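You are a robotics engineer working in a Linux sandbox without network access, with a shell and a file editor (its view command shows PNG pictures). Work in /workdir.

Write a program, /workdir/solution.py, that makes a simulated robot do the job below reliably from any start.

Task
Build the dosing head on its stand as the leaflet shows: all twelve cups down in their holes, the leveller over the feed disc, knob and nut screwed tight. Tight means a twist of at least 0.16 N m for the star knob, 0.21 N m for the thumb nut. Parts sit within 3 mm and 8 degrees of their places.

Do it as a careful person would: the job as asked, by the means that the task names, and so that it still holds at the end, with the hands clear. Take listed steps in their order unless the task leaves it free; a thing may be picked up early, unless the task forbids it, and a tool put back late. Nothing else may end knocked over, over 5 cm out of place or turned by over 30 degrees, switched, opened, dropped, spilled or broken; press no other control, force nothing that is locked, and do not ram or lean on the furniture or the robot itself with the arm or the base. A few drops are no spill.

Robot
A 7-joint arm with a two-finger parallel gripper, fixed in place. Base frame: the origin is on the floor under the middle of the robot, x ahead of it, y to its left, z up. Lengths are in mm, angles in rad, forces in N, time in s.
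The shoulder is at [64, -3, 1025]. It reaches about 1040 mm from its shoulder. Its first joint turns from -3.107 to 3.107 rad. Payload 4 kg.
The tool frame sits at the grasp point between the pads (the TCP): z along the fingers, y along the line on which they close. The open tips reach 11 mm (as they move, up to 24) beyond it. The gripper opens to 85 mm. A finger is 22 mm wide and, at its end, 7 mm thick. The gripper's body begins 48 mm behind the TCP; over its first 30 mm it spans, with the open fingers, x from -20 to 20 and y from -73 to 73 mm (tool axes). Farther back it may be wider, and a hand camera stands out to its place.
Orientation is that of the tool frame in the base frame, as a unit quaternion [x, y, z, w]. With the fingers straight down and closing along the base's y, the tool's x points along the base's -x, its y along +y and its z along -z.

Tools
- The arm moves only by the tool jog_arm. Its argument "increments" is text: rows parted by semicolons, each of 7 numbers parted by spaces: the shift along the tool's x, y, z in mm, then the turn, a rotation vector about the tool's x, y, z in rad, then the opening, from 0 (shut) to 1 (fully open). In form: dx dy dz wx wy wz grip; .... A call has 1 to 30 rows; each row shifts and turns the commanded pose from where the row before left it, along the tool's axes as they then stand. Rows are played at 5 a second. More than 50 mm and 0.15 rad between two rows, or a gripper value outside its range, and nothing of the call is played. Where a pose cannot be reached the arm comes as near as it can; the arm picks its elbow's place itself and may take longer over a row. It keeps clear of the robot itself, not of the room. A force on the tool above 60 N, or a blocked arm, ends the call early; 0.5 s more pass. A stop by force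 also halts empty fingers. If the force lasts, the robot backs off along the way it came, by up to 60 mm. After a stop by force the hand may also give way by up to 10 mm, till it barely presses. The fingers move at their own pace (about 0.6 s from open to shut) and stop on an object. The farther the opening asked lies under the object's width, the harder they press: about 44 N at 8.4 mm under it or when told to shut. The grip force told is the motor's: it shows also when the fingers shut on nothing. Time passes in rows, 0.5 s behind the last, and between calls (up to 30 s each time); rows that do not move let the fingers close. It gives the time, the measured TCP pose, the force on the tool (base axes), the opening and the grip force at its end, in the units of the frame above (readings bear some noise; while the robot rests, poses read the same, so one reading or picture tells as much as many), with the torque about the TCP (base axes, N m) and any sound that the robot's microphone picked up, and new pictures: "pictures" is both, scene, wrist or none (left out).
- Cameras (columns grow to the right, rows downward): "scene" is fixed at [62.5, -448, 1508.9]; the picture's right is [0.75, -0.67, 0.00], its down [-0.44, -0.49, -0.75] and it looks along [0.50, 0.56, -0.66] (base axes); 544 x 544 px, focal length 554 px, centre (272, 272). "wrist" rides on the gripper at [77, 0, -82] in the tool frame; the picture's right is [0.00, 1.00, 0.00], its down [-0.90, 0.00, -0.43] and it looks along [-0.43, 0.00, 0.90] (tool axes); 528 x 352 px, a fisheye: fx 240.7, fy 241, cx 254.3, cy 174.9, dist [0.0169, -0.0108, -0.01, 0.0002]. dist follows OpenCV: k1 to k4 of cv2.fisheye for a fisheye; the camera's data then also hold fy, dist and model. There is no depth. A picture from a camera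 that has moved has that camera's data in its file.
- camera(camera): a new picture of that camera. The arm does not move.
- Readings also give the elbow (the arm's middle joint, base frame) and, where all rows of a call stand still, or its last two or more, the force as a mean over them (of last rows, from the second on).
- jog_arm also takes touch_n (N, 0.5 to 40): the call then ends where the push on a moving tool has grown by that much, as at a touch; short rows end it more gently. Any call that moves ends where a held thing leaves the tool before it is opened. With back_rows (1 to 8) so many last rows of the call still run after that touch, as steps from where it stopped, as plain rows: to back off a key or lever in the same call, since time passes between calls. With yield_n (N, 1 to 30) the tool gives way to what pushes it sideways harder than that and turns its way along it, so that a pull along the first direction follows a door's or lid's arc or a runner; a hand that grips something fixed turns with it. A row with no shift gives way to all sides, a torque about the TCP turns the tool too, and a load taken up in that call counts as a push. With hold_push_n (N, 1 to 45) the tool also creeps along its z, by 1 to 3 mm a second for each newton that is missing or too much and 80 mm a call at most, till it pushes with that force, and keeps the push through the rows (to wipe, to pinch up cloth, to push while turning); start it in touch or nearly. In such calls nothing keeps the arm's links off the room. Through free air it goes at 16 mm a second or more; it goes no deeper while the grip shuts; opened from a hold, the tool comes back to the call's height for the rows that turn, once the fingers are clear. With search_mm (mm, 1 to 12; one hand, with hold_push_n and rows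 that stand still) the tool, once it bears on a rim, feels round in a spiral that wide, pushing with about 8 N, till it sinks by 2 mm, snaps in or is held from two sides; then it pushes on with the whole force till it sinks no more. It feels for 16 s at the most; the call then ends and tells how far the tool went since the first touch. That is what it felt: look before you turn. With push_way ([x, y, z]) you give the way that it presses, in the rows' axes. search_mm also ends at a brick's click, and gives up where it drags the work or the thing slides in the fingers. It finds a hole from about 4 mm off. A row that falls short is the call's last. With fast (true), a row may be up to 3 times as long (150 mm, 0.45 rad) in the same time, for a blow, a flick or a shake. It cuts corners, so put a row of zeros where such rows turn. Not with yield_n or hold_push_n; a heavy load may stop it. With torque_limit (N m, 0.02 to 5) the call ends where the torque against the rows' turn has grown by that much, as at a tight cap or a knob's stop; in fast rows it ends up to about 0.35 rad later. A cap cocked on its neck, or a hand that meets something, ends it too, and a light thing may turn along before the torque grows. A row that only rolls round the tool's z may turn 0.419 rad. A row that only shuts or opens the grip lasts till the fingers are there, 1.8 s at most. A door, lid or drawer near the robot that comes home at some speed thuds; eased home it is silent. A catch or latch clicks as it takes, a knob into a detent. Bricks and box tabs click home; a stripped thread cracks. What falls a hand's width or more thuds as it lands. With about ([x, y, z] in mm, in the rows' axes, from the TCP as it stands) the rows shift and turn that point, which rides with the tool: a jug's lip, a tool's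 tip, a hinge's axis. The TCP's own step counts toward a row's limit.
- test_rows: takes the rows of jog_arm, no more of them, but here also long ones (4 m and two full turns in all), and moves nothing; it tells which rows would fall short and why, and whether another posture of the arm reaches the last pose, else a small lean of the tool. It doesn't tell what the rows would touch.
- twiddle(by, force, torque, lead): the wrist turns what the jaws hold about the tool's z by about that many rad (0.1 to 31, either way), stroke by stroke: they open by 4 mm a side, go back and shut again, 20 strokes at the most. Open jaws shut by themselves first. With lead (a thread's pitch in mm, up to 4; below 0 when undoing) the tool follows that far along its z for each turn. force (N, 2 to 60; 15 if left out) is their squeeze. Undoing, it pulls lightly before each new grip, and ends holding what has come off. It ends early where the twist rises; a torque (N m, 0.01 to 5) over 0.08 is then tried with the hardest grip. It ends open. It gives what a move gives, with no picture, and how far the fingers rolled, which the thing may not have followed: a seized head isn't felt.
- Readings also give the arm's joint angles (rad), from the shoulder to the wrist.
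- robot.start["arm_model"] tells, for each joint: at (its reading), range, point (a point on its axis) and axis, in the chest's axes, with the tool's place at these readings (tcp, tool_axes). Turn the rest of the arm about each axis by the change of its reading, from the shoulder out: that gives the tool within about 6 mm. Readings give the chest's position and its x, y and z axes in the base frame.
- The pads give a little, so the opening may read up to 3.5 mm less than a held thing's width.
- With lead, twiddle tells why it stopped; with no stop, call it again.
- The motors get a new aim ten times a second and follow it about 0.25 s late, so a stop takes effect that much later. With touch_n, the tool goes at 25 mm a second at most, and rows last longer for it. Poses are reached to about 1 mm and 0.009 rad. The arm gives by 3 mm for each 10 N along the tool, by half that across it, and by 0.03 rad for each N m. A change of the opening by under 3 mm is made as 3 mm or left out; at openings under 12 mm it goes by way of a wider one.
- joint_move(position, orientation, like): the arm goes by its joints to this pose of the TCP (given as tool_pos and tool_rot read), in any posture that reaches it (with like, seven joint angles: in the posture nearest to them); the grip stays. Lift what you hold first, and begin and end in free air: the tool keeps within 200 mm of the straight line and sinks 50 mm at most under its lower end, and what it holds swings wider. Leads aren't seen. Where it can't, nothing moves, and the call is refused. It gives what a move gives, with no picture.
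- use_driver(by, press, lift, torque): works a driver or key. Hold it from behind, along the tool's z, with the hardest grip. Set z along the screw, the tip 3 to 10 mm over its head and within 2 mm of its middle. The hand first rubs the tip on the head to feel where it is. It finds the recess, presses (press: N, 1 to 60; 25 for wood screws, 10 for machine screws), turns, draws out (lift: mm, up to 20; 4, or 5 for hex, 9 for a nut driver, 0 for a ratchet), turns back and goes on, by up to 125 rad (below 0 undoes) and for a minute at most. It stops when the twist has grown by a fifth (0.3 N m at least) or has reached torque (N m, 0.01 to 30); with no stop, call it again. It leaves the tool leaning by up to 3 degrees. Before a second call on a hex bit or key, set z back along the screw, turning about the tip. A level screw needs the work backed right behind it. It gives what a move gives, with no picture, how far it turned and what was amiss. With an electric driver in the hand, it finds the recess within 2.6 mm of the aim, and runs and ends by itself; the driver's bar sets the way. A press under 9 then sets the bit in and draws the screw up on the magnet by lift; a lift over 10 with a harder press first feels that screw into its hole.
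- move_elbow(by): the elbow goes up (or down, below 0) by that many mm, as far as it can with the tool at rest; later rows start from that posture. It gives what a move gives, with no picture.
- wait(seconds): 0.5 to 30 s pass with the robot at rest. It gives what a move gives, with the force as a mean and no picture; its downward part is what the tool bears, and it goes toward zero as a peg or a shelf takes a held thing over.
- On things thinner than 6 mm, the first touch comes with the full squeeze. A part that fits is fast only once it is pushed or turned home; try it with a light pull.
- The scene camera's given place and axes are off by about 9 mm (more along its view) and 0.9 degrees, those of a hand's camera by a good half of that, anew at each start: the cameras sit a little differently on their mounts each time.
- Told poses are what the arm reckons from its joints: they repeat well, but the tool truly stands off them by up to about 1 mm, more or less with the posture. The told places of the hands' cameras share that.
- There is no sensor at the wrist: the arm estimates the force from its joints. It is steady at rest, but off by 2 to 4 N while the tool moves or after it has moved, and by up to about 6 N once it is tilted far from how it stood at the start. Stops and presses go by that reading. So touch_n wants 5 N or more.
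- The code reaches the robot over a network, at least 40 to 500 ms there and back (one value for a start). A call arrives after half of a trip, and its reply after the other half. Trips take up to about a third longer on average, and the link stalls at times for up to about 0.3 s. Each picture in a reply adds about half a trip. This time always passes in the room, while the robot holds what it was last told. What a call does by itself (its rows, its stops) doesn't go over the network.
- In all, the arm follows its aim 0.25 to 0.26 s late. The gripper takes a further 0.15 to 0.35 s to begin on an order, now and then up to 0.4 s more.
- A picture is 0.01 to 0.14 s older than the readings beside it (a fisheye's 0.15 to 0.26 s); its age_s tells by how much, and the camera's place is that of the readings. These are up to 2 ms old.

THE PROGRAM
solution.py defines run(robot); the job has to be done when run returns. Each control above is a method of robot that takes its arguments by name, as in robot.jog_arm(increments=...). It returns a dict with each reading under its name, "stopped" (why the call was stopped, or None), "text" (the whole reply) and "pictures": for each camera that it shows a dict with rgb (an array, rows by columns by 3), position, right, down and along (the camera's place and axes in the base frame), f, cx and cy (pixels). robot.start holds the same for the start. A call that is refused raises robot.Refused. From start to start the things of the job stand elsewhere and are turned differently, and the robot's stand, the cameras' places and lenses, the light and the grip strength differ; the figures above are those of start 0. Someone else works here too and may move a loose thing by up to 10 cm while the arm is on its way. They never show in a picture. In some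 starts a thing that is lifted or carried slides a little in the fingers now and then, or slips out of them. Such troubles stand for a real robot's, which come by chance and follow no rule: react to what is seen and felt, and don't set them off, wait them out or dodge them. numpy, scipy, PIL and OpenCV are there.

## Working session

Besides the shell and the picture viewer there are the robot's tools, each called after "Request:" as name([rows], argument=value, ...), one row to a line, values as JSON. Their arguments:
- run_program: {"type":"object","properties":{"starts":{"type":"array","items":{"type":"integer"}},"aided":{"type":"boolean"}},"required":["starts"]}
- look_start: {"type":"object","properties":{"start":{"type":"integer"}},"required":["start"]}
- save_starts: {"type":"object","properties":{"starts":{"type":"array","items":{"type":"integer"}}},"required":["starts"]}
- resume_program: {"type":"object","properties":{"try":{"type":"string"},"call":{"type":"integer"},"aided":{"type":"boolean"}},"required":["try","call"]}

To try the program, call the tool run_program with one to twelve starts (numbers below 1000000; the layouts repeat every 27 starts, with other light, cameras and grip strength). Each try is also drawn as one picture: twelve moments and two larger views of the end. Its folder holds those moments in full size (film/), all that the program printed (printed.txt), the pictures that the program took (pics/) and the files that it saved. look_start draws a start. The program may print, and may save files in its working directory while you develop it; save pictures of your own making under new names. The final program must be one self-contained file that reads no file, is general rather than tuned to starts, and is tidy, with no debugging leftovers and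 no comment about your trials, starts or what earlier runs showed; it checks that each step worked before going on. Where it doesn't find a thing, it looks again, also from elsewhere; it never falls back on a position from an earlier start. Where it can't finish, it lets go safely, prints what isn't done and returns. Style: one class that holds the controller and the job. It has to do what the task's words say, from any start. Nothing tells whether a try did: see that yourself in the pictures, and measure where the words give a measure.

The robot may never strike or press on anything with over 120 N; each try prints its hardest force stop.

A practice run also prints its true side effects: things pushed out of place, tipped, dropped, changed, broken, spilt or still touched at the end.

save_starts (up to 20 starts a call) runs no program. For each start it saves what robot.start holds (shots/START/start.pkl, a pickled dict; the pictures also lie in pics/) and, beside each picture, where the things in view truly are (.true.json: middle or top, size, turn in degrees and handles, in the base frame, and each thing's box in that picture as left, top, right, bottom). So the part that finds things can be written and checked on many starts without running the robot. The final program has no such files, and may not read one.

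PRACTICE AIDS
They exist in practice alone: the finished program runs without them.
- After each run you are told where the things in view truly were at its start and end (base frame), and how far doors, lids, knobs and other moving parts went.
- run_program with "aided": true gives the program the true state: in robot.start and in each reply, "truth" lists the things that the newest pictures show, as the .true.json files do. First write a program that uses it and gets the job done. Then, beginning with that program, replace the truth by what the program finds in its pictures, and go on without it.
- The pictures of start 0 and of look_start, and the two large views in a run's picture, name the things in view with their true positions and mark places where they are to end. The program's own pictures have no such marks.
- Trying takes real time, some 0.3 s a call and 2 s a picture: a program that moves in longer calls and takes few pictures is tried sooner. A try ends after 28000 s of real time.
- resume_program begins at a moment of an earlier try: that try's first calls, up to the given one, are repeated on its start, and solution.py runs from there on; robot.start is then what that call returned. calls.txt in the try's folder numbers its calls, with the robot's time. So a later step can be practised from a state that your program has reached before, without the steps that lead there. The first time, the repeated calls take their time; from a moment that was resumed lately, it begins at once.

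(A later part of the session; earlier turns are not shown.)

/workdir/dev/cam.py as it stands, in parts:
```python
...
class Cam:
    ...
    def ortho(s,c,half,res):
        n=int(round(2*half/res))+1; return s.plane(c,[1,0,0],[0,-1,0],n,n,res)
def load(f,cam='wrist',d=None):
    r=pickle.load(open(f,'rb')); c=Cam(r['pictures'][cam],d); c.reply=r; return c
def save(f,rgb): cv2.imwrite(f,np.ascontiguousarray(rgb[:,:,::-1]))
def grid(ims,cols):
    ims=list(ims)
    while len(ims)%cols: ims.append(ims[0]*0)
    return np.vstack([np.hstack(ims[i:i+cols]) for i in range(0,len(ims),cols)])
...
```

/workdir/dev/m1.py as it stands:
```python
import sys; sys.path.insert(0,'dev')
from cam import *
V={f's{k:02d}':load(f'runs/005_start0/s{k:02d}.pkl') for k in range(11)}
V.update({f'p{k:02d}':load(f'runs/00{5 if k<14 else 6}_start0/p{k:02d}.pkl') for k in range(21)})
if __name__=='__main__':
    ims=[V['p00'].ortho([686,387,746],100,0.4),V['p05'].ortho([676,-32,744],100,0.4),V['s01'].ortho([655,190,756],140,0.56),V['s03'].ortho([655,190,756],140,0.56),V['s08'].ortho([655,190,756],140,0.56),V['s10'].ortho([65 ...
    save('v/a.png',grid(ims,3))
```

View /workdir/v/a.png

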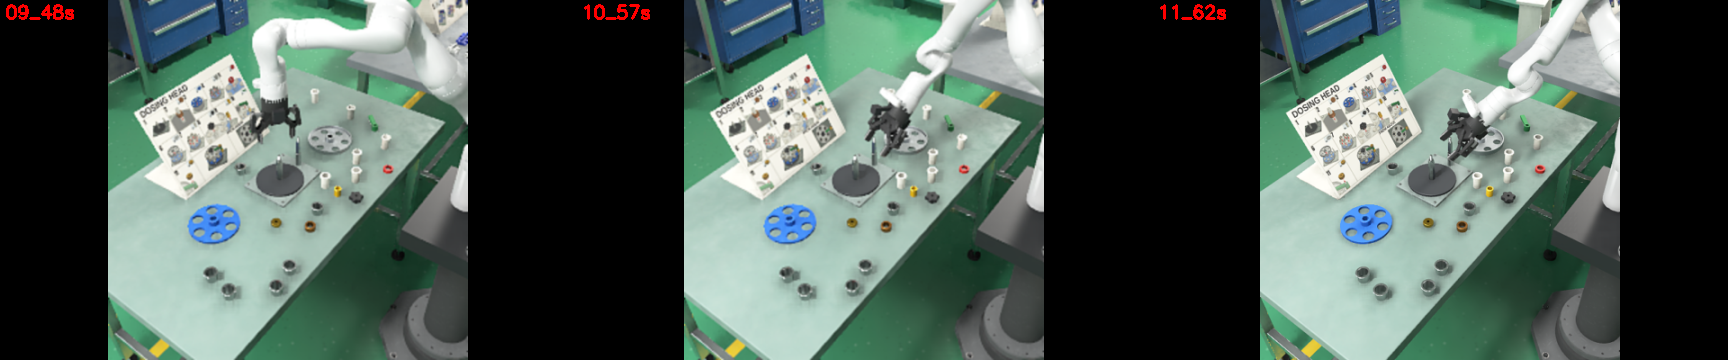

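```bash
cd /workdir
python3 - <<'EOF'
import sys; sys.path.insert(0,'dev')
from cam import *
C=[(666,212),(566,264),(662,208),(610,268),(666,112),(614,208),(618,160),(666,108),(566,260)]
ims=[]
for s in range(9):
    c=load(f'runs/007_start{s}/s00.pkl'); ims.append(c.ortho([C[s][0],C[s][1]-20,756],125,0.7))
for s in range(6):
    c=load(f'runs/007_start{s}/s05.pkl'); ims.append(c.ortho([C[s][0],C[s][1]-20,756],125,0.7))
save('v/a.png',grid(ims,5))
EOF
```

```text
(no output)
```

View /workdir/v/a.png

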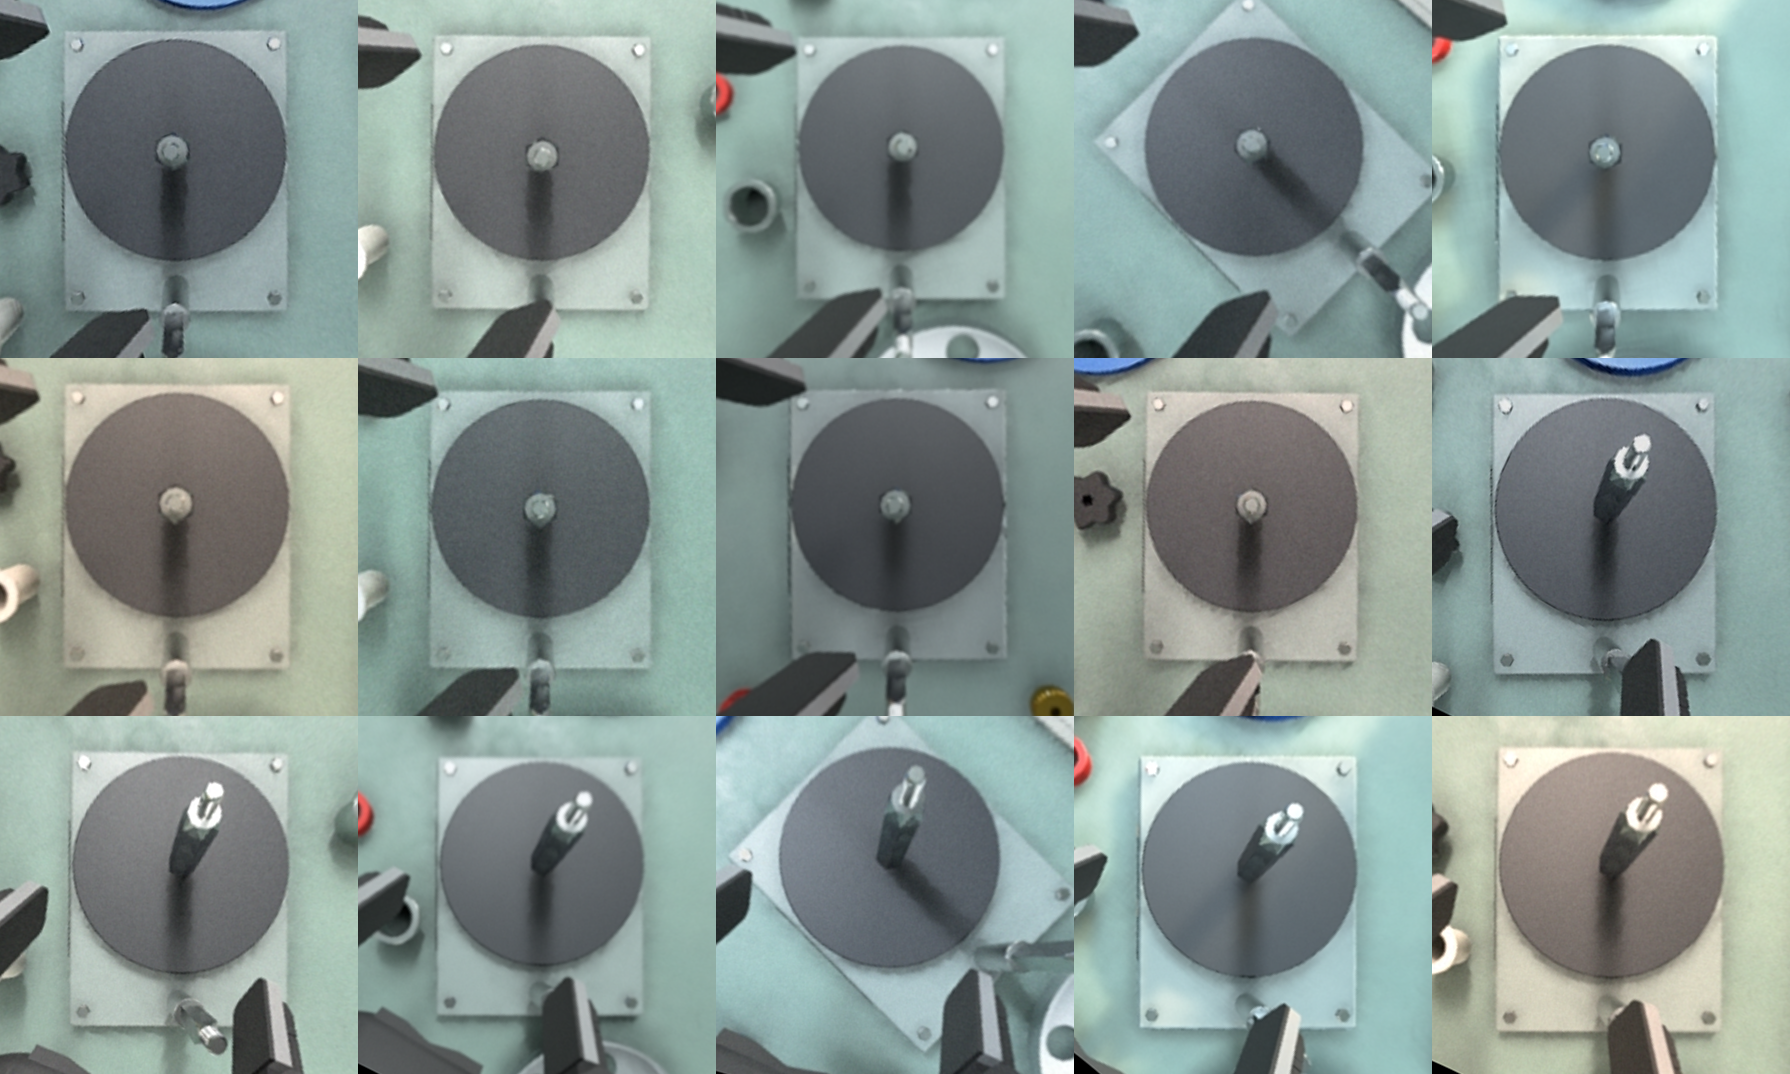

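```bash
cd /workdir; ls; cat dev/base.py; cat dev/cam.py; cat dev/e3.py
```

```text
dev
pics
runs
shots
solution.py
start0
v
import numpy as np, pickle, time
from scipy.spatial.transform import Rotation as Rot
DOWN=np.diag([-1.,1.,-1.])
def Rz(a): return Rot.from_rotvec([0,0,a]).as_matrix()
def Ry(a): return Rot.from_rotvec([0,a,0]).as_matrix()
def Rx(a): return Rot.from_rotvec([a,0,0]).as_matrix()
class B:
    def __init__(s,robot):
        s.r=robot; s.last=robot.start; s.g=s.last['grip_width']/85.1; s.g=min(1,s.g); s.n=0; s.log=[]
    @property
    def p(s): return np.array(s.last['tool_pos'],float)
    @property
    def R(s): return Rot.from_quat(s.last['tool_rot']).as_matrix()
    def jog(s,rows,show=False,**k):
        s.last=s.r.jog_arm(increments='; '.join(' '.join('%.4f'%v for v in r) for r in rows),**k)
        if show: print(s.last['text'])
        return s.last
    def go(s,p,R=None,g=None,step=45,rstep=0.14,hold=0,**k):
        if g is not None: s.g=g
        p0,R0=s.p,s.R
        if R is None: R=R0
        p=np.array(p,float)
        w=Rot.from_matrix(R0.T@R).as_rotvec()
        n=int(max(1,np.ceil(np.linalg.norm(p-p0)/step),np.ceil(np.linalg.norm(w)/rstep)))
        rows=[];Rc=R0
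        for i in range(n):
            rows.append([*(Rc.T@(p-p0)/n),*(w/n),s.g]); Rc=Rc@Rot.from_rotvec(w/n).as_matrix()
        rows+=[[0]*6+[s.g]]*hold
        while len(rows)>30:
            s.jog(rows[:30]); rows=rows[30:]
        s.jog(rows,**k)
        print('go',np.round(p,1),'err',np.round(s.p-p,1),'rot',np.round(Rot.from_matrix(s.R@R.T).as_rotvec(),4),'F',s.last['ft_force'],'w',s.last['grip_width'],s.last['stopped'],'t',s.last['clock'])
        return s.last
    def shot(s,name,cam='wrist'):
        r=s.r.camera(camera=cam)
        d={k:v for k,v in r.items()}
        d['tool_pos']=s.last['tool_pos'];d['tool_rot']=s.last['tool_rot']
        pickle.dump(d,open(f'{name}.pkl','wb'))
        return r
def ori(psi,th):
    c,s,ct,st=np.cos(psi),np.sin(psi),np.cos(th),np.sin(th)
    return np.array([[ct*c,s,st*c],[ct*s,-c,st*s],[st,0,-ct]])
class B2(B):
    def __init__(s,robot):
        super().__init__(robot)
        R=s.R; j=s.last['joint angles']
        az=np.arctan2(s.p[1],s.p[0]-60)
        psi=np.arctan2(R[0,1],-R[1,1]); ref=az+j[6]
        s.psi=ref+(psi-ref+np.pi)%(2*np.pi)-np.pi; s.th=np.arctan2(R[2,0],-R[2,2])
    def to(s,p,psi=None,th=None,g=None,step=45,hold=0,v=True,**k):
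        if g is not None: s.g=g
        psi=s.psi if psi is None else psi; th=s.th if th is None else th
        p=np.array(p,float); p0,R0=s.p,s.R
        a=np.arctan2(R0[0,1],-R0[1,1]); s.psi+=(a-s.psi+np.pi)%(2*np.pi)-np.pi; s.th=np.arctan2(R0[2,0],-R0[2,2])
        n=int(max(1,np.ceil(np.linalg.norm(p-p0)/step),np.ceil(np.hypot(psi-s.psi,th-s.th)/0.125)))
        rows=[];pc,Rc=p0,R0
        for i in range(1,n+1):
            pn=p0+(p-p0)*i/n; Rn=ori(s.psi+(psi-s.psi)*i/n,s.th+(th-s.th)*i/n)
            w=Rot.from_matrix(Rc.T@Rn).as_rotvec()
            if np.linalg.norm(w)>0.145: w*=0.145/np.linalg.norm(w)
            rows.append([*(Rc.T@(pn-pc)),*w,s.g]); pc,Rc=pn,Rc@Rot.from_rotvec(w).as_matrix()
        rows+=[[0]*6+[s.g]]*hold
        while len(rows)>30:
            s.jog(rows[:30]); rows=rows[30:]
        s.jog(rows,**k); s.psi,s.th=psi,th
        if v: print('to',np.round(p,1),'err',np.round(s.p-p,1),'rot',np.round(Rot.from_matrix(s.R@Rc.T).as_rotvec(),3),'F',s.last['ft_force'],'w',s.last['grip_width'],s.last['stopped'],'t',s.last['clock'])
        return s.last
    def view(s,name,cam,psi,th):
        R=ori(psi,th); s.to(np.array(cam)-R@np.array([76.2,.6,-79.5]),psi,th,hold=2,v=False,pictures='wrist')
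        pickle.dump(s.last,open(name+'.pkl','wb'))
        print(name,np.round(s.last['pictures']['wrist']['position']-cam,1),s.last['joint angles'],s.last['stopped'])
import numpy as np, cv2, pickle
from scipy.spatial.transform import Rotation as Rot
class Cam:
    def __init__(s,p,d=None):
        s.rgb=p['rgb']; s.pos=np.array(p['position'],float); R=np.array([p['right'],p['down'],p['along']],float).T
        u,_,v=np.linalg.svd(R); s.R=u@v; s.pos0,s.R0=s.pos.copy(),s.R.copy()
        s.fx=p['f']; s.fy=p.get('fy',p['f']); s.cx,s.cy=p['cx'],p['cy']; s.k=p.get('dist') if p.get('model')=='fisheye' else None
        s.sc=1.0
        if d is not None: s.fix(d)
    def fix(s,d):
        s.pos=s.pos0+s.R0@d[:3]; s.R=s.R0@Rot.from_rotvec(d[3:6]).as_matrix(); s.sc=1+(d[6] if len(d)>6 else 0)
    def proj(s,P):
        q=(np.asarray(P,float)-s.pos)@s.R
        if s.k is None: return np.stack([s.cx+s.fx*q[...,0]/q[...,2],s.cy+s.fy*q[...,1]/q[...,2]],-1)
        r=np.hypot(q[...,0],q[...,1])+1e-9; t=np.arctan2(r,q[...,2]); t2=t*t; k=s.k
        td=s.sc*t*(1+t2*(k[0]+t2*(k[1]+t2*(k[2]+t2*k[3]))))/r
        return np.stack([s.cx+s.fx*td*q[...,0],s.cy+s.fy*td*q[...,1]],-1)
    def ray(s,uv):
        uv=np.asarray(uv,float); x=(uv[...,0]-s.cx)/s.fx/s.sc; y=(uv[...,1]-s.cy)/s.fy/s.sc
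        if s.k is None: d=np.stack([x,y,np.ones_like(x)],-1)
        else:
            td=np.hypot(x,y)+1e-9; t=td.copy(); k=s.k
            for _ in range(12): t2=t*t; t=td/(1+t2*(k[0]+t2*(k[1]+t2*(k[2]+t2*k[3]))))
            d=np.stack([x/td*np.sin(t),y/td*np.sin(t),np.cos(t)],-1)
        d=d@s.R.T; return d/np.linalg.norm(d,axis=-1,keepdims=True)
    def plane(s,o,ex,ey,nx,ny,res):
        a,b=np.meshgrid((np.arange(nx)-(nx-1)/2)*res,(np.arange(ny)-(ny-1)/2)*res)
        uv=s.proj(np.asarray(o)+a[...,None]*np.asarray(ex)+b[...,None]*np.asarray(ey)).astype(np.float32)
        return cv2.remap(s.rgb,uv[...,0],uv[...,1],cv2.INTER_CUBIC)
    def ortho(s,c,half,res):
        n=int(round(2*half/res))+1; return s.plane(c,[1,0,0],[0,-1,0],n,n,res)
def load(f,cam='wrist',d=None):
    r=pickle.load(open(f,'rb')); c=Cam(r['pictures'][cam],d); c.reply=r; return c
def save(f,rgb): cv2.imwrite(f,np.ascontiguousarray(rgb[:,:,::-1]))
def grid(ims,cols):
    ims=list(ims)
    while len(ims)%cols: ims.append(ims[0]*0)
    return np.vstack([np.hstack(ims[i:i+cols]) for i in range(0,len(ims),cols)])
from scipy.optimize import least_squares
def circle(c,r,n=48,a0=0,a1=2*np.pi):
    a=a0+(np.arange(n)+.5)/n*(a1-a0); u=np.stack([np.cos(a),np.sin(a),0*a],1)
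    return np.asarray(c)+r*u, np.stack([-u[:,1],u[:,0],0*a],1)
def seg(a,b,n=10,m=0.1):
    a,b=np.asarray(a,float),np.asarray(b,float); t=np.linspace(m,1-m,n)[:,None]
    return a+(b-a)*t, np.tile((b-a)/np.linalg.norm(b-a),(n,1))
def cat(L): return np.vstack([l[0] for l in L]),np.vstack([l[1] for l in L])
def find(c,P,T,reach):
    if not hasattr(c,'im'): c.im=cv2.GaussianBlur(c.rgb.astype(np.float32),(0,0),0.6)
    uv=c.proj(P); t=c.proj(P+0.1*T)-uv; t/=np.linalg.norm(t,axis=1,keepdims=True)+1e-12; n=np.stack([t[:,1],-t[:,0]],1)
    o=np.arange(-reach-1,reach+1.01,0.25); pr=0
    for a in (-1,0,1):
        q=(uv[:,None]+o[None,:,None]*n[:,None]+a*t[:,None]).astype(np.float32); pr=pr+cv2.remap(c.im,q[...,0],q[...,1],cv2.INTER_CUBIC)/3
    g=np.linalg.norm(pr[:,4:]-pr[:,:-4],axis=2); o=o[2:-2]
    pk=(g[:,1:-1]>=g[:,:-2])&(g[:,1:-1]>g[:,2:]); sc=g[:,1:-1]*pk*np.exp(-0.5*(o[1:-1]/reach)**2); i=sc.argmax(1)+1; k=np.arange(len(P))
    a,b,d=g[k,i-1],g[k,i],g[k,i+1]; off=o[i]+0.25*np.clip(0.5*(a-d)/(a-2*b+d-1e-9),-1,1)
    ok=(sc.max(1)>5)&(uv[:,0]>4)&(uv[:,0]<c.rgb.shape[1]-4)&(uv[:,1]>4)&(uv[:,1]<c.rgb.shape[0]-4)
    if c.k is not None: ok&=(np.hypot(uv[:,0]-c.cx,uv[:,1]-c.cy)<235)&((uv[:,1]<220)|((abs(uv[:,0]-250)<75)))
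    return uv+off[:,None]*n,n,ok*np.minimum(b/25,1)
def adjust(par,free,items,reaches=(6,4,3,2,1.5,1.5),quiet=False):
    """par: dict of floats; items: (cam, model(par,cam)->P,T)"""
    D=['d0','d1','d2','d3','d4','d5','d6']
    def setcam(p):
        for c in set(i[0] for i in items): c.fix(np.array([p.get(k,0) for k in D]))
    for reach in reaches:
        setcam(par); obs=[find(c,*m(par,c),reach) for c,m in items]
        def res(x,split=False):
            p=dict(par); p.update(zip(free,x)); setcam(p)
            r=[((c.proj(m(p,c)[0])-q)*n).sum(1)*w for (c,m),(q,n,w) in zip(items,obs)]
            return r if split else np.concatenate(r)
        s=least_squares(res,[par[k] for k in free],loss='cauchy',f_scale=max(0.3,reach/5),x_scale='jac',max_nfev=8); par.update(zip(free,s.x))
    r=res(s.x,True)
    if not quiet: print('med res',[round(float(np.median(abs(a[o[2]>.5]))),2) if (o[2]>.5).any() else None for a,o in zip(r,obs)]); print({k:round(float(par[k]),4 if k in D[3:] or k.endswith('a') else 2) for k in free})
    return par
def overlay(c,P,sc=5,pad=12,size=None):
    uv=c.proj(P); m=(uv.min(0)+uv.max(0))/2; h=(uv.max(0)-uv.min(0)).max()/2+pad
    size=size or 450; sc=size/(2*h)
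    M=np.array([[sc,0,size/2-m[0]*sc],[0,sc,size/2-m[1]*sc]]); im=cv2.warpAffine(c.rgb,M,(size,size),flags=cv2.INTER_CUBIC)
    for u in (uv-m)*sc+size/2: cv2.circle(im,(int(u[0]*16),int(u[1]*16)),14,(255,0,0),-1,cv2.LINE_AA,4)
    return im
import cv2
def run(robot):
    b=B2(robot); k=0
    def V(r,az,z,dpsi,th):
        nonlocal k
        b.view(f'v{k:02d}',np.array([62+r*np.cos(az),r*np.sin(az),z]),az+dpsi,th); k+=1
    for az in (1.2,0.8,0.4,0.0,-0.4,-0.8): V(450,az,1060,0,0.1)
    for az in (-0.65,-0.3,0.05,0.4,0.75,1.1): V(690,az,1070,0,0.4)
    # rough stand: darkest big disc
    res=4.; X,Y=np.meshgrid(np.arange(250,900,res),np.arange(-300,700,res)); P=np.stack([X,Y,X*0+756],-1); L=[]
    for i in range(k):
        p=pickle.load(open(f'v{i:02d}.pkl','rb'))['pictures']['wrist']; R=np.array([p['right'],p['down'],p['along']]).T
        q=(P-p['position'])@R; r=np.hypot(q[...,0],q[...,1]); t=np.arctan2(r,q[...,2]); u=(p['cx']+p['f']*t*q[...,0]/r).astype('f'); v=(p['cy']+p['f']*t*q[...,1]/r).astype('f')
        im=cv2.remap(p['rgb'],u,v,1).astype(float); ok=(t<0.9)&(v>0)&((v<215)|((abs(u-254)<70)&(v<340)))
        g=(im[...,1]-(im[...,0]+im[...,2])/2)/(im.sum(-1)+30); f=((g<0.01)&(im.mean(-1)<135)&(im[...,2]<im[...,0]*1.4)).astype(float); f[~ok]=np.nan; L.append(f)
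    M=np.nan_to_num(np.nanmean(L,0)); K=cv2.getStructuringElement(cv2.MORPH_ELLIPSE,(39,39)).astype(float); S=cv2.filter2D(M,-1,K/K.sum()); i=np.unravel_index(S.argmax(),S.shape); C=np.array([X[i],Y[i],0]); print('stand',C,S.max())
    az=np.arctan2(C[1],C[0]-62); k=0
    for dpsi,th,off,h in [(0,0.44,0,1010),(1.5,0.0,80,1000),(2.5,0.0,40,1000),(-1.5,0.0,80,1000),(-0.7,0.7,-70,970),(0.7,0.7,-70,970),(0,0.9,-110,900)]:
        psi=az+dpsi; b.view(f's{k:02d}',C+[off*np.cos(psi),off*np.sin(psi),h],psi,th); k+=1
```

View /workdir/start0/pics/000_scene.png

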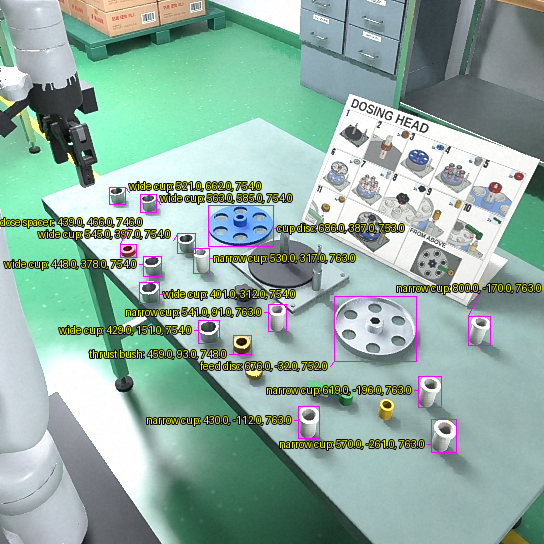

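```bash
cd /workdir; cat dev/mont.py; python3 dev/mont.py v/a.png 3 0.9 runs/007_start0/v*.pkl; python3 - <<'E'
import pickle
r=pickle.load(open('runs/007_start0/v02.pkl','rb'))
print(r['text'])
for t in r['truth'] if isinstance(r['truth'],list) else [r['truth']]: print(t)
print({k:v for k,v in r['pictures']['wrist'].items() if k!='rgb'})
s=pickle.load(open('shots/0/start.pkl','rb'))
print(s.keys()); print(s['arm_model'])
E
ls shots/0 shots/0/pics; ls v | head -100
```

```text
import sys,pickle,cv2,numpy as np
def load(f):
    if f.endswith('.pkl'):
        d=pickle.load(open(f,'rb')); p=d['pictures'] if 'pictures' in d else {'x':d}
        return list(p.values())[-1]['rgb'][:,:,::-1].copy()
    return cv2.imread(f)
out,cols,sc=sys.argv[1],int(sys.argv[2]),float(sys.argv[3])
ims=[]
for f in sys.argv[4:]:
    im=cv2.resize(load(f),None,fx=sc,fy=sc,interpolation=cv2.INTER_CUBIC if sc>1 else cv2.INTER_AREA); cv2.putText(im,f.split('/')[-1][:-4],(5,18),0,0.6,(0,0,255),2); ims.append(im)
while len(ims)%cols: ims.append(ims[0]*0)
cv2.imwrite(out,np.vstack([np.hstack(ims[i:i+cols]) for i in range(0,len(ims),cols)]))
clock: 7.8
tool_pos: [414.4, 149.4, 973.8]
tool_rot: [0.979, 0.196, 0.049, -0.009]
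ft_force: [0.5, -0.7, -0.9]
mean force: [0.81, -0.58, -0.4]
torque: [0.25, 0.32, 0.11]
grip_width: 85.1
grasp_force: 0.1
joint angles: [0.82, 0.199, 0.506, 1.911, -0.124, 0.958, 0.136]
elbow: [122.9, 59.1, 1436.7]
joints allow a turn about the tool's z of: [4.363, -3.142]
chest position: [-0.1, -0.0, 1024.8]
chest axes: [[1.0, 0.0, 0.0], [0.0, 1.0, 0.0], [0.0, 0.0, 1.0]]
{'name': 'thrust bush', 'centre': [459.0, 93.0, 748.0], 'size': [32.0, 30.0, 16.0], 'yaw': 13.0, 'tilt': 0, 'foot_top_z': [740.0, 756.0]}
{'name': 'cup disc', 'centre': [686.0, 387.0, 753.0], 'size': [150.0, 148.0, 26.0], 'yaw': 22.0, 'tilt': 0, 'foot_top_z': [740.0, 766.0]}
{'name': 'wide cup', 'centre': [429.0, 151.0, 754.0], 'size': [38.0, 38.0, 28.0], 'yaw': 83.0, 'tilt': 0, 'foot_top_z': [740.0, 768.0]}
{'name': 'wide cup', 'centre': [448.0, 378.0, 754.0], 'size': [38.0, 38.0, 28.0], 'yaw': -81.0, 'tilt': 0, 'foot_top_z': [740.0, 768.0]}
{'name': 'wide cup', 'centre': [545.0, 397.0, 754.0], 'size': [38.0, 38.0, 28.0], 'yaw': -6.0, 'tilt': 0, 'foot_top_z': [740.0, 768.0]}
{'name': 'wide cup', 'centre': [401.0, 312.0, 754.0], 'size': [38.0, 38.0, 28.0], 'yaw': 8.0, 'tilt': 0, 'foot_top_z': [740.0, 768.0]}
{'name': 'wide cup', 'centre': [563.0, 585.0, 754.0], 'size': [38.0, 38.0, 28.0], 'yaw': 171.0, 'tilt': 0, 'foot_top_z': [740.0, 768.0]}
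{'name': 'wide cup', 'centre': [521.0, 662.0, 754.0], 'size': [38.0, 38.0, 28.0], 'yaw': 146.0, 'tilt': 0, 'foot_top_z': [740.0, 768.0]}
{'name': 'dose spacer', 'centre': [439.0, 466.0, 746.0], 'size': [32.0, 30.0, 12.0], 'yaw': -22.0, 'tilt': 0, 'foot_top_z': [740.0, 752.0]}
{'name': 'feed disc', 'centre': [676.0, -32.0, 752.0], 'size': [150.0, 148.0, 24.0], 'yaw': -110.0, 'tilt': 0, 'foot_top_z': [740.0, 764.0]}
{'name': 'narrow cup', 'centre': [530.0, 317.0, 763.0], 'size': [32.0, 32.0, 47.0], 'yaw': -65.0, 'tilt': 0, 'foot_top_z': [740.0, 787.0]}
{'name': 'narrow cup', 'centre': [541.0, 91.0, 763.0], 'size': [32.0, 32.0, 47.0], 'yaw': -105.0, 'tilt': 0, 'foot_top_z': [740.0, 787.0]}
{'name': 'narrow cup', 'centre': [570.0, -261.0, 763.0], 'size': [32.0, 32.0, 47.0], 'yaw': -167.0, 'tilt': 0, 'foot_top_z': [740.0, 787.0]}
{'name': 'narrow cup', 'centre': [619.0, -196.0, 763.0], 'size': [32.0, 32.0, 47.0], 'yaw': -84.0, 'tilt': 0, 'foot_top_z': [740.0, 787.0]}
{'name': 'narrow cup', 'centre': [800.0, -170.0, 763.0], 'size': [32.0, 32.0, 47.0], 'yaw': 66.0, 'tilt': 0, 'foot_top_z': [740.0, 787.0]}
{'name': 'narrow cup', 'centre': [430.0, -112.0, 763.0], 'size': [32.0, 32.0, 47.0], 'yaw': 152.0, 'tilt': 0, 'foot_top_z': [740.0, 787.0]}
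{'position': array([ 477.1,  175.3, 1060.7]), 'right': array([ 0.3865, -0.9223,  0.0028]), 'down': array([-0.8683, -0.3628,  0.3382]), 'along': array([-0.311 , -0.1332, -0.9411]), 'f': 240.7, 'cx': 254.3, 'cy': 174.9, 'fy': 241.0, 'dist': array([ 0.0169, -0.0108, -0.01  ,  0.0002]), 'model': 'fisheye', 'age_s': 0.187}
dict_keys(['stopped', 'text', 'clock', 'tool_pos', 'tool_rot', 'ft_force', 'torque', 'grip_width', 'grasp_force', 'joint angles', 'elbow', 'chest position', 'chest axes', 'pictures', 'arm_model'])
{'at': [0.89448, 0.26738, 0.00367, 1.50098, -0.00157, 1.37323, 2.25095], 'range': [[-3.05433, 3.05433], [-2.19911, 2.19911], [-3.05433, 3.05433], [0.03491, 2.53073], [-3.05433, 3.05433], [-2.04204, 2.04204], [-3.05433, 3.05433]], 'point': [[60.0, 0.0, -128.4], [64.2, -3.4, 0.0], [104.0, 36.0, 202.9], [133.8, 83.4, 405.8], [257.3, 246.3, 364.9], [322.5, 327.2, 344.1], [322.3, 327.4, 176.6]], 'axis': [[0.0, 0.0, 1.0], [-0.7799, 0.6259, 0.0], [-0.1654, -0.2061, -0.9645], [-0.7777, 0.6286, -0.001], [-0.6165, -0.7625, 0.1963], [-0.7776, 0.6288, 0.0005], [0.0004, -0.0003, 1.0]], 'slides': [False, False, False, False, False, False, False], 'tcp': [322.2, 327.4, 34.6], 'tool_axes': [[-1.0, -0.0001, 0.0004], [-0.0001, 1.0, 0.0003], [-0.0004, 0.0003, -1.0]]}
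shots/0:
pics
start.pkl

shots/0/pics:
000_scene.json
000_scene.png
000_scene.true.json
000_wrist.json
000_wrist.png
000_wrist.true.json
a.png
b.png
c.png
d.png
```

View /workdir/v/a.png

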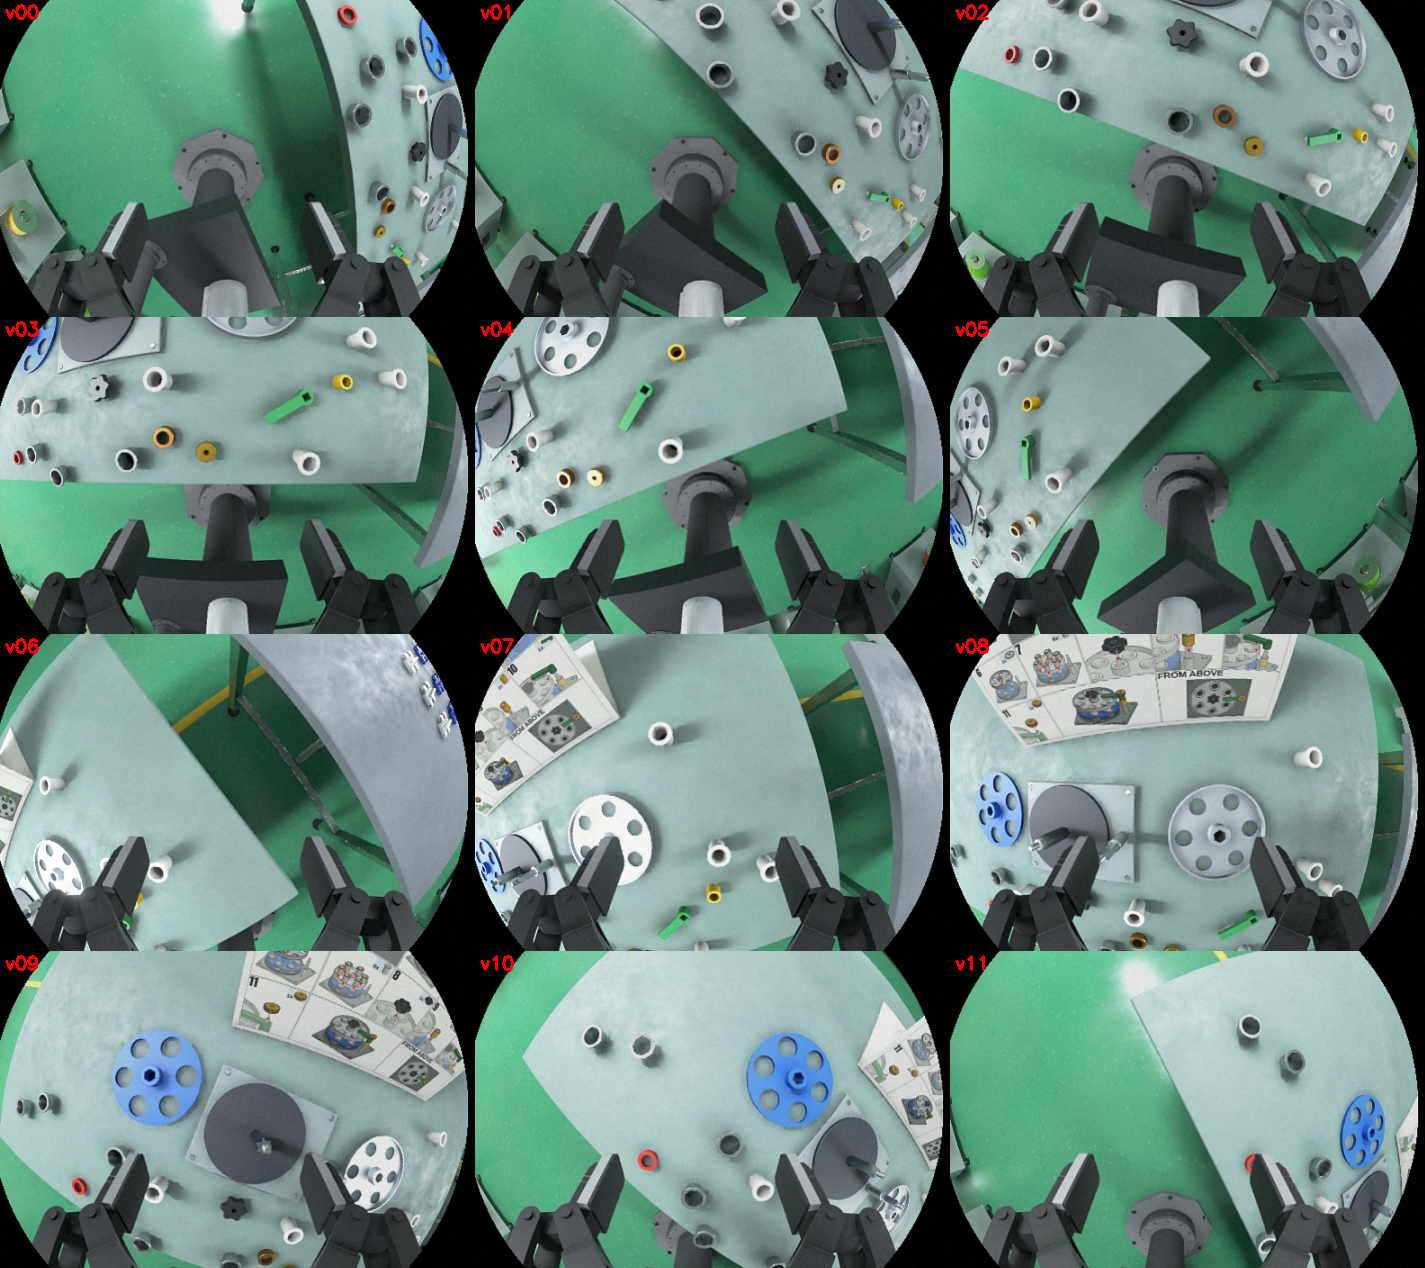

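```bash
cd /workdir; python3 - <<'E'
import json,glob,numpy as np,collections
rs=collections.defaultdict(list)
for k in range(27):
    t=json.load(open(f'shots/{k}/pics/000_scene.true.json'))
    t=t if isinstance(t,list) else t.get('things',t)
    if k==0: print(t if not isinstance(t,list) else t[:2])
    for o in t:
        c=o['centre']; rs[o['name']].append(round(np.hypot(c[0]-62,c[1])))
for n,v in rs.items(): v=np.sort(v); print(n,len(v),v[:8],v[-14:])
E
ls runs/004_start0 runs/005_start0 runs/006_start0; sed -n 1,40p dev/m3.py
```

```text
[{'name': 'thrust bush', 'centre': [459.0, 93.0, 748.0], 'size': [32.0, 30.0, 16.0], 'yaw': 13.0, 'tilt': 0, 'foot_top_z': [740.0, 756.0], 'box': [233, 335, 251, 354]}, {'name': 'cup disc', 'centre': [686.0, 387.0, 753.0], 'size': [150.0, 148.0, 26.0], 'yaw': 22.0, 'tilt': 0, 'foot_top_z': [740.0, 766.0], 'box': [208, 205, 273, 246]}]
thrust bush 27 [363 399 401 408 414 431 436 443] [505 513 526 533 575 585 605 630 645 665 681 749 788 789]
cup disc 27 [560 580 632 644 652 663 668 679] [731 734 751 755 763 773 778 791 800 800 805 812 840 844]
wide cup 162 [318 360 392 394 397 398 402 403] [812 816 817 826 833 834 837 839 841 847 855 867 871 874]
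dose spacer 27 [256 290 319 328 374 396 411 414] [474 474 489 492 508 522 528 542 588 590 599 643 705 710]
feed disc 27 [494 536 549 559 571 577 581 583] [604 612 615 621 624 634 642 659 663 692 721 732 751 775]
narrow cup 162 [270 273 318 325 325 334 334 334] [706 707 725 725 725 726 755 757 761 772 780 800 849 866]
runs/004_start0:
bu0.pkl
bu1.pkl
calls.txt
cd0.pkl
cd1.pkl
fd0.pkl
fd1.pkl
film
film.png
leaf0.pkl
leaf1.pkl
leaf2.pkl
leaf3.pkl
lv0.pkl
lv1.pkl
o0.pkl
pics
printed.txt
solution.py
st0.pkl
st1.pkl
st2.pkl
st3.pkl

runs/005_start0:
calls.txt
film
film.png
p00.pkl
p01.pkl
p02.pkl
p03.pkl
p04.pkl
p05.pkl
p06.pkl
p07.pkl
p08.pkl
p09.pkl
p10.pkl
p11.pkl
p12.pkl
p13.pkl
pics
printed.txt
s00.pkl
s01.pkl
s02.pkl
s03.pkl
s04.pkl
s05.pkl
s06.pkl
s07.pkl
s08.pkl
s09.pkl
s10.pkl
solution.py

runs/006_start0:
calls.txt
film
film.png
g0.pkl
g1.pkl
g2.pkl
g3.pkl
g4.pkl
g5.pkl
g6.pkl
g7.pkl
g8.pkl
g9.pkl
p14.pkl
p15.pkl
p16.pkl
p17.pkl
p18.pkl
p19.pkl
p20.pkl
pics
printed.txt
solution.py
import sys,json; sys.path.insert(0,'dev')
from m1 import *
par=json.load(open('dev/par0.json')); d=np.array([par[f'd{i}'] for i in range(6)])
for k in 'st2 st3 bu1 bu0 lv0 lv1 cd1 fd0 fd1 st0'.split(): V[k]=load(f'runs/004_start0/{k}.pkl')
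for c in V.values(): c.fix(d)
def side(c,xy,z0,z1,hw,res=0.16,stp=10):
    v=np.array(xy)-c.pos[:2]; v/=np.linalg.norm(v); ex=[v[1],-v[0],0]; ny=int((z1-z0)/res)+1; nx=int(2*hw/res)+1
    im=c.plane([*xy,(z0+z1)/2],ex,[0,0,-1],nx,ny,res)
    im=(255*(im/255.)**0.75).astype(np.uint8)
    for z in range(int(np.ceil(z0/stp)*stp),z1,stp):
        y=int((z1-z)/res); cv2.line(im,(0,y),(25,y),(255,0,0),1); cv2.line(im,(nx//2-3,y),(nx//2+3,y),(255,0,0),1); cv2.putText(im,str(z),(0,y-2),0,0.4,(255,255,0),1)
    for x in range(-int(hw//5)*5,int(hw),5): cv2.line(im,(int(nx/2+x/res),0),(int(nx/2+x/res),8 if x%10 else 16),(255,0,0),1)
    return im
if __name__=='__main__':
    S=[par['sx'],par['sy']]; P=[par['sx']-1,par['sy']-98]
    save('v/a.png',np.hstack([side(V[k],S,740,880,19) for k in ['st2','st3','cd1','p15']]+[side(V[k],P,740,880,19) for k in ['st2','st3','p06','fd1']]))
```

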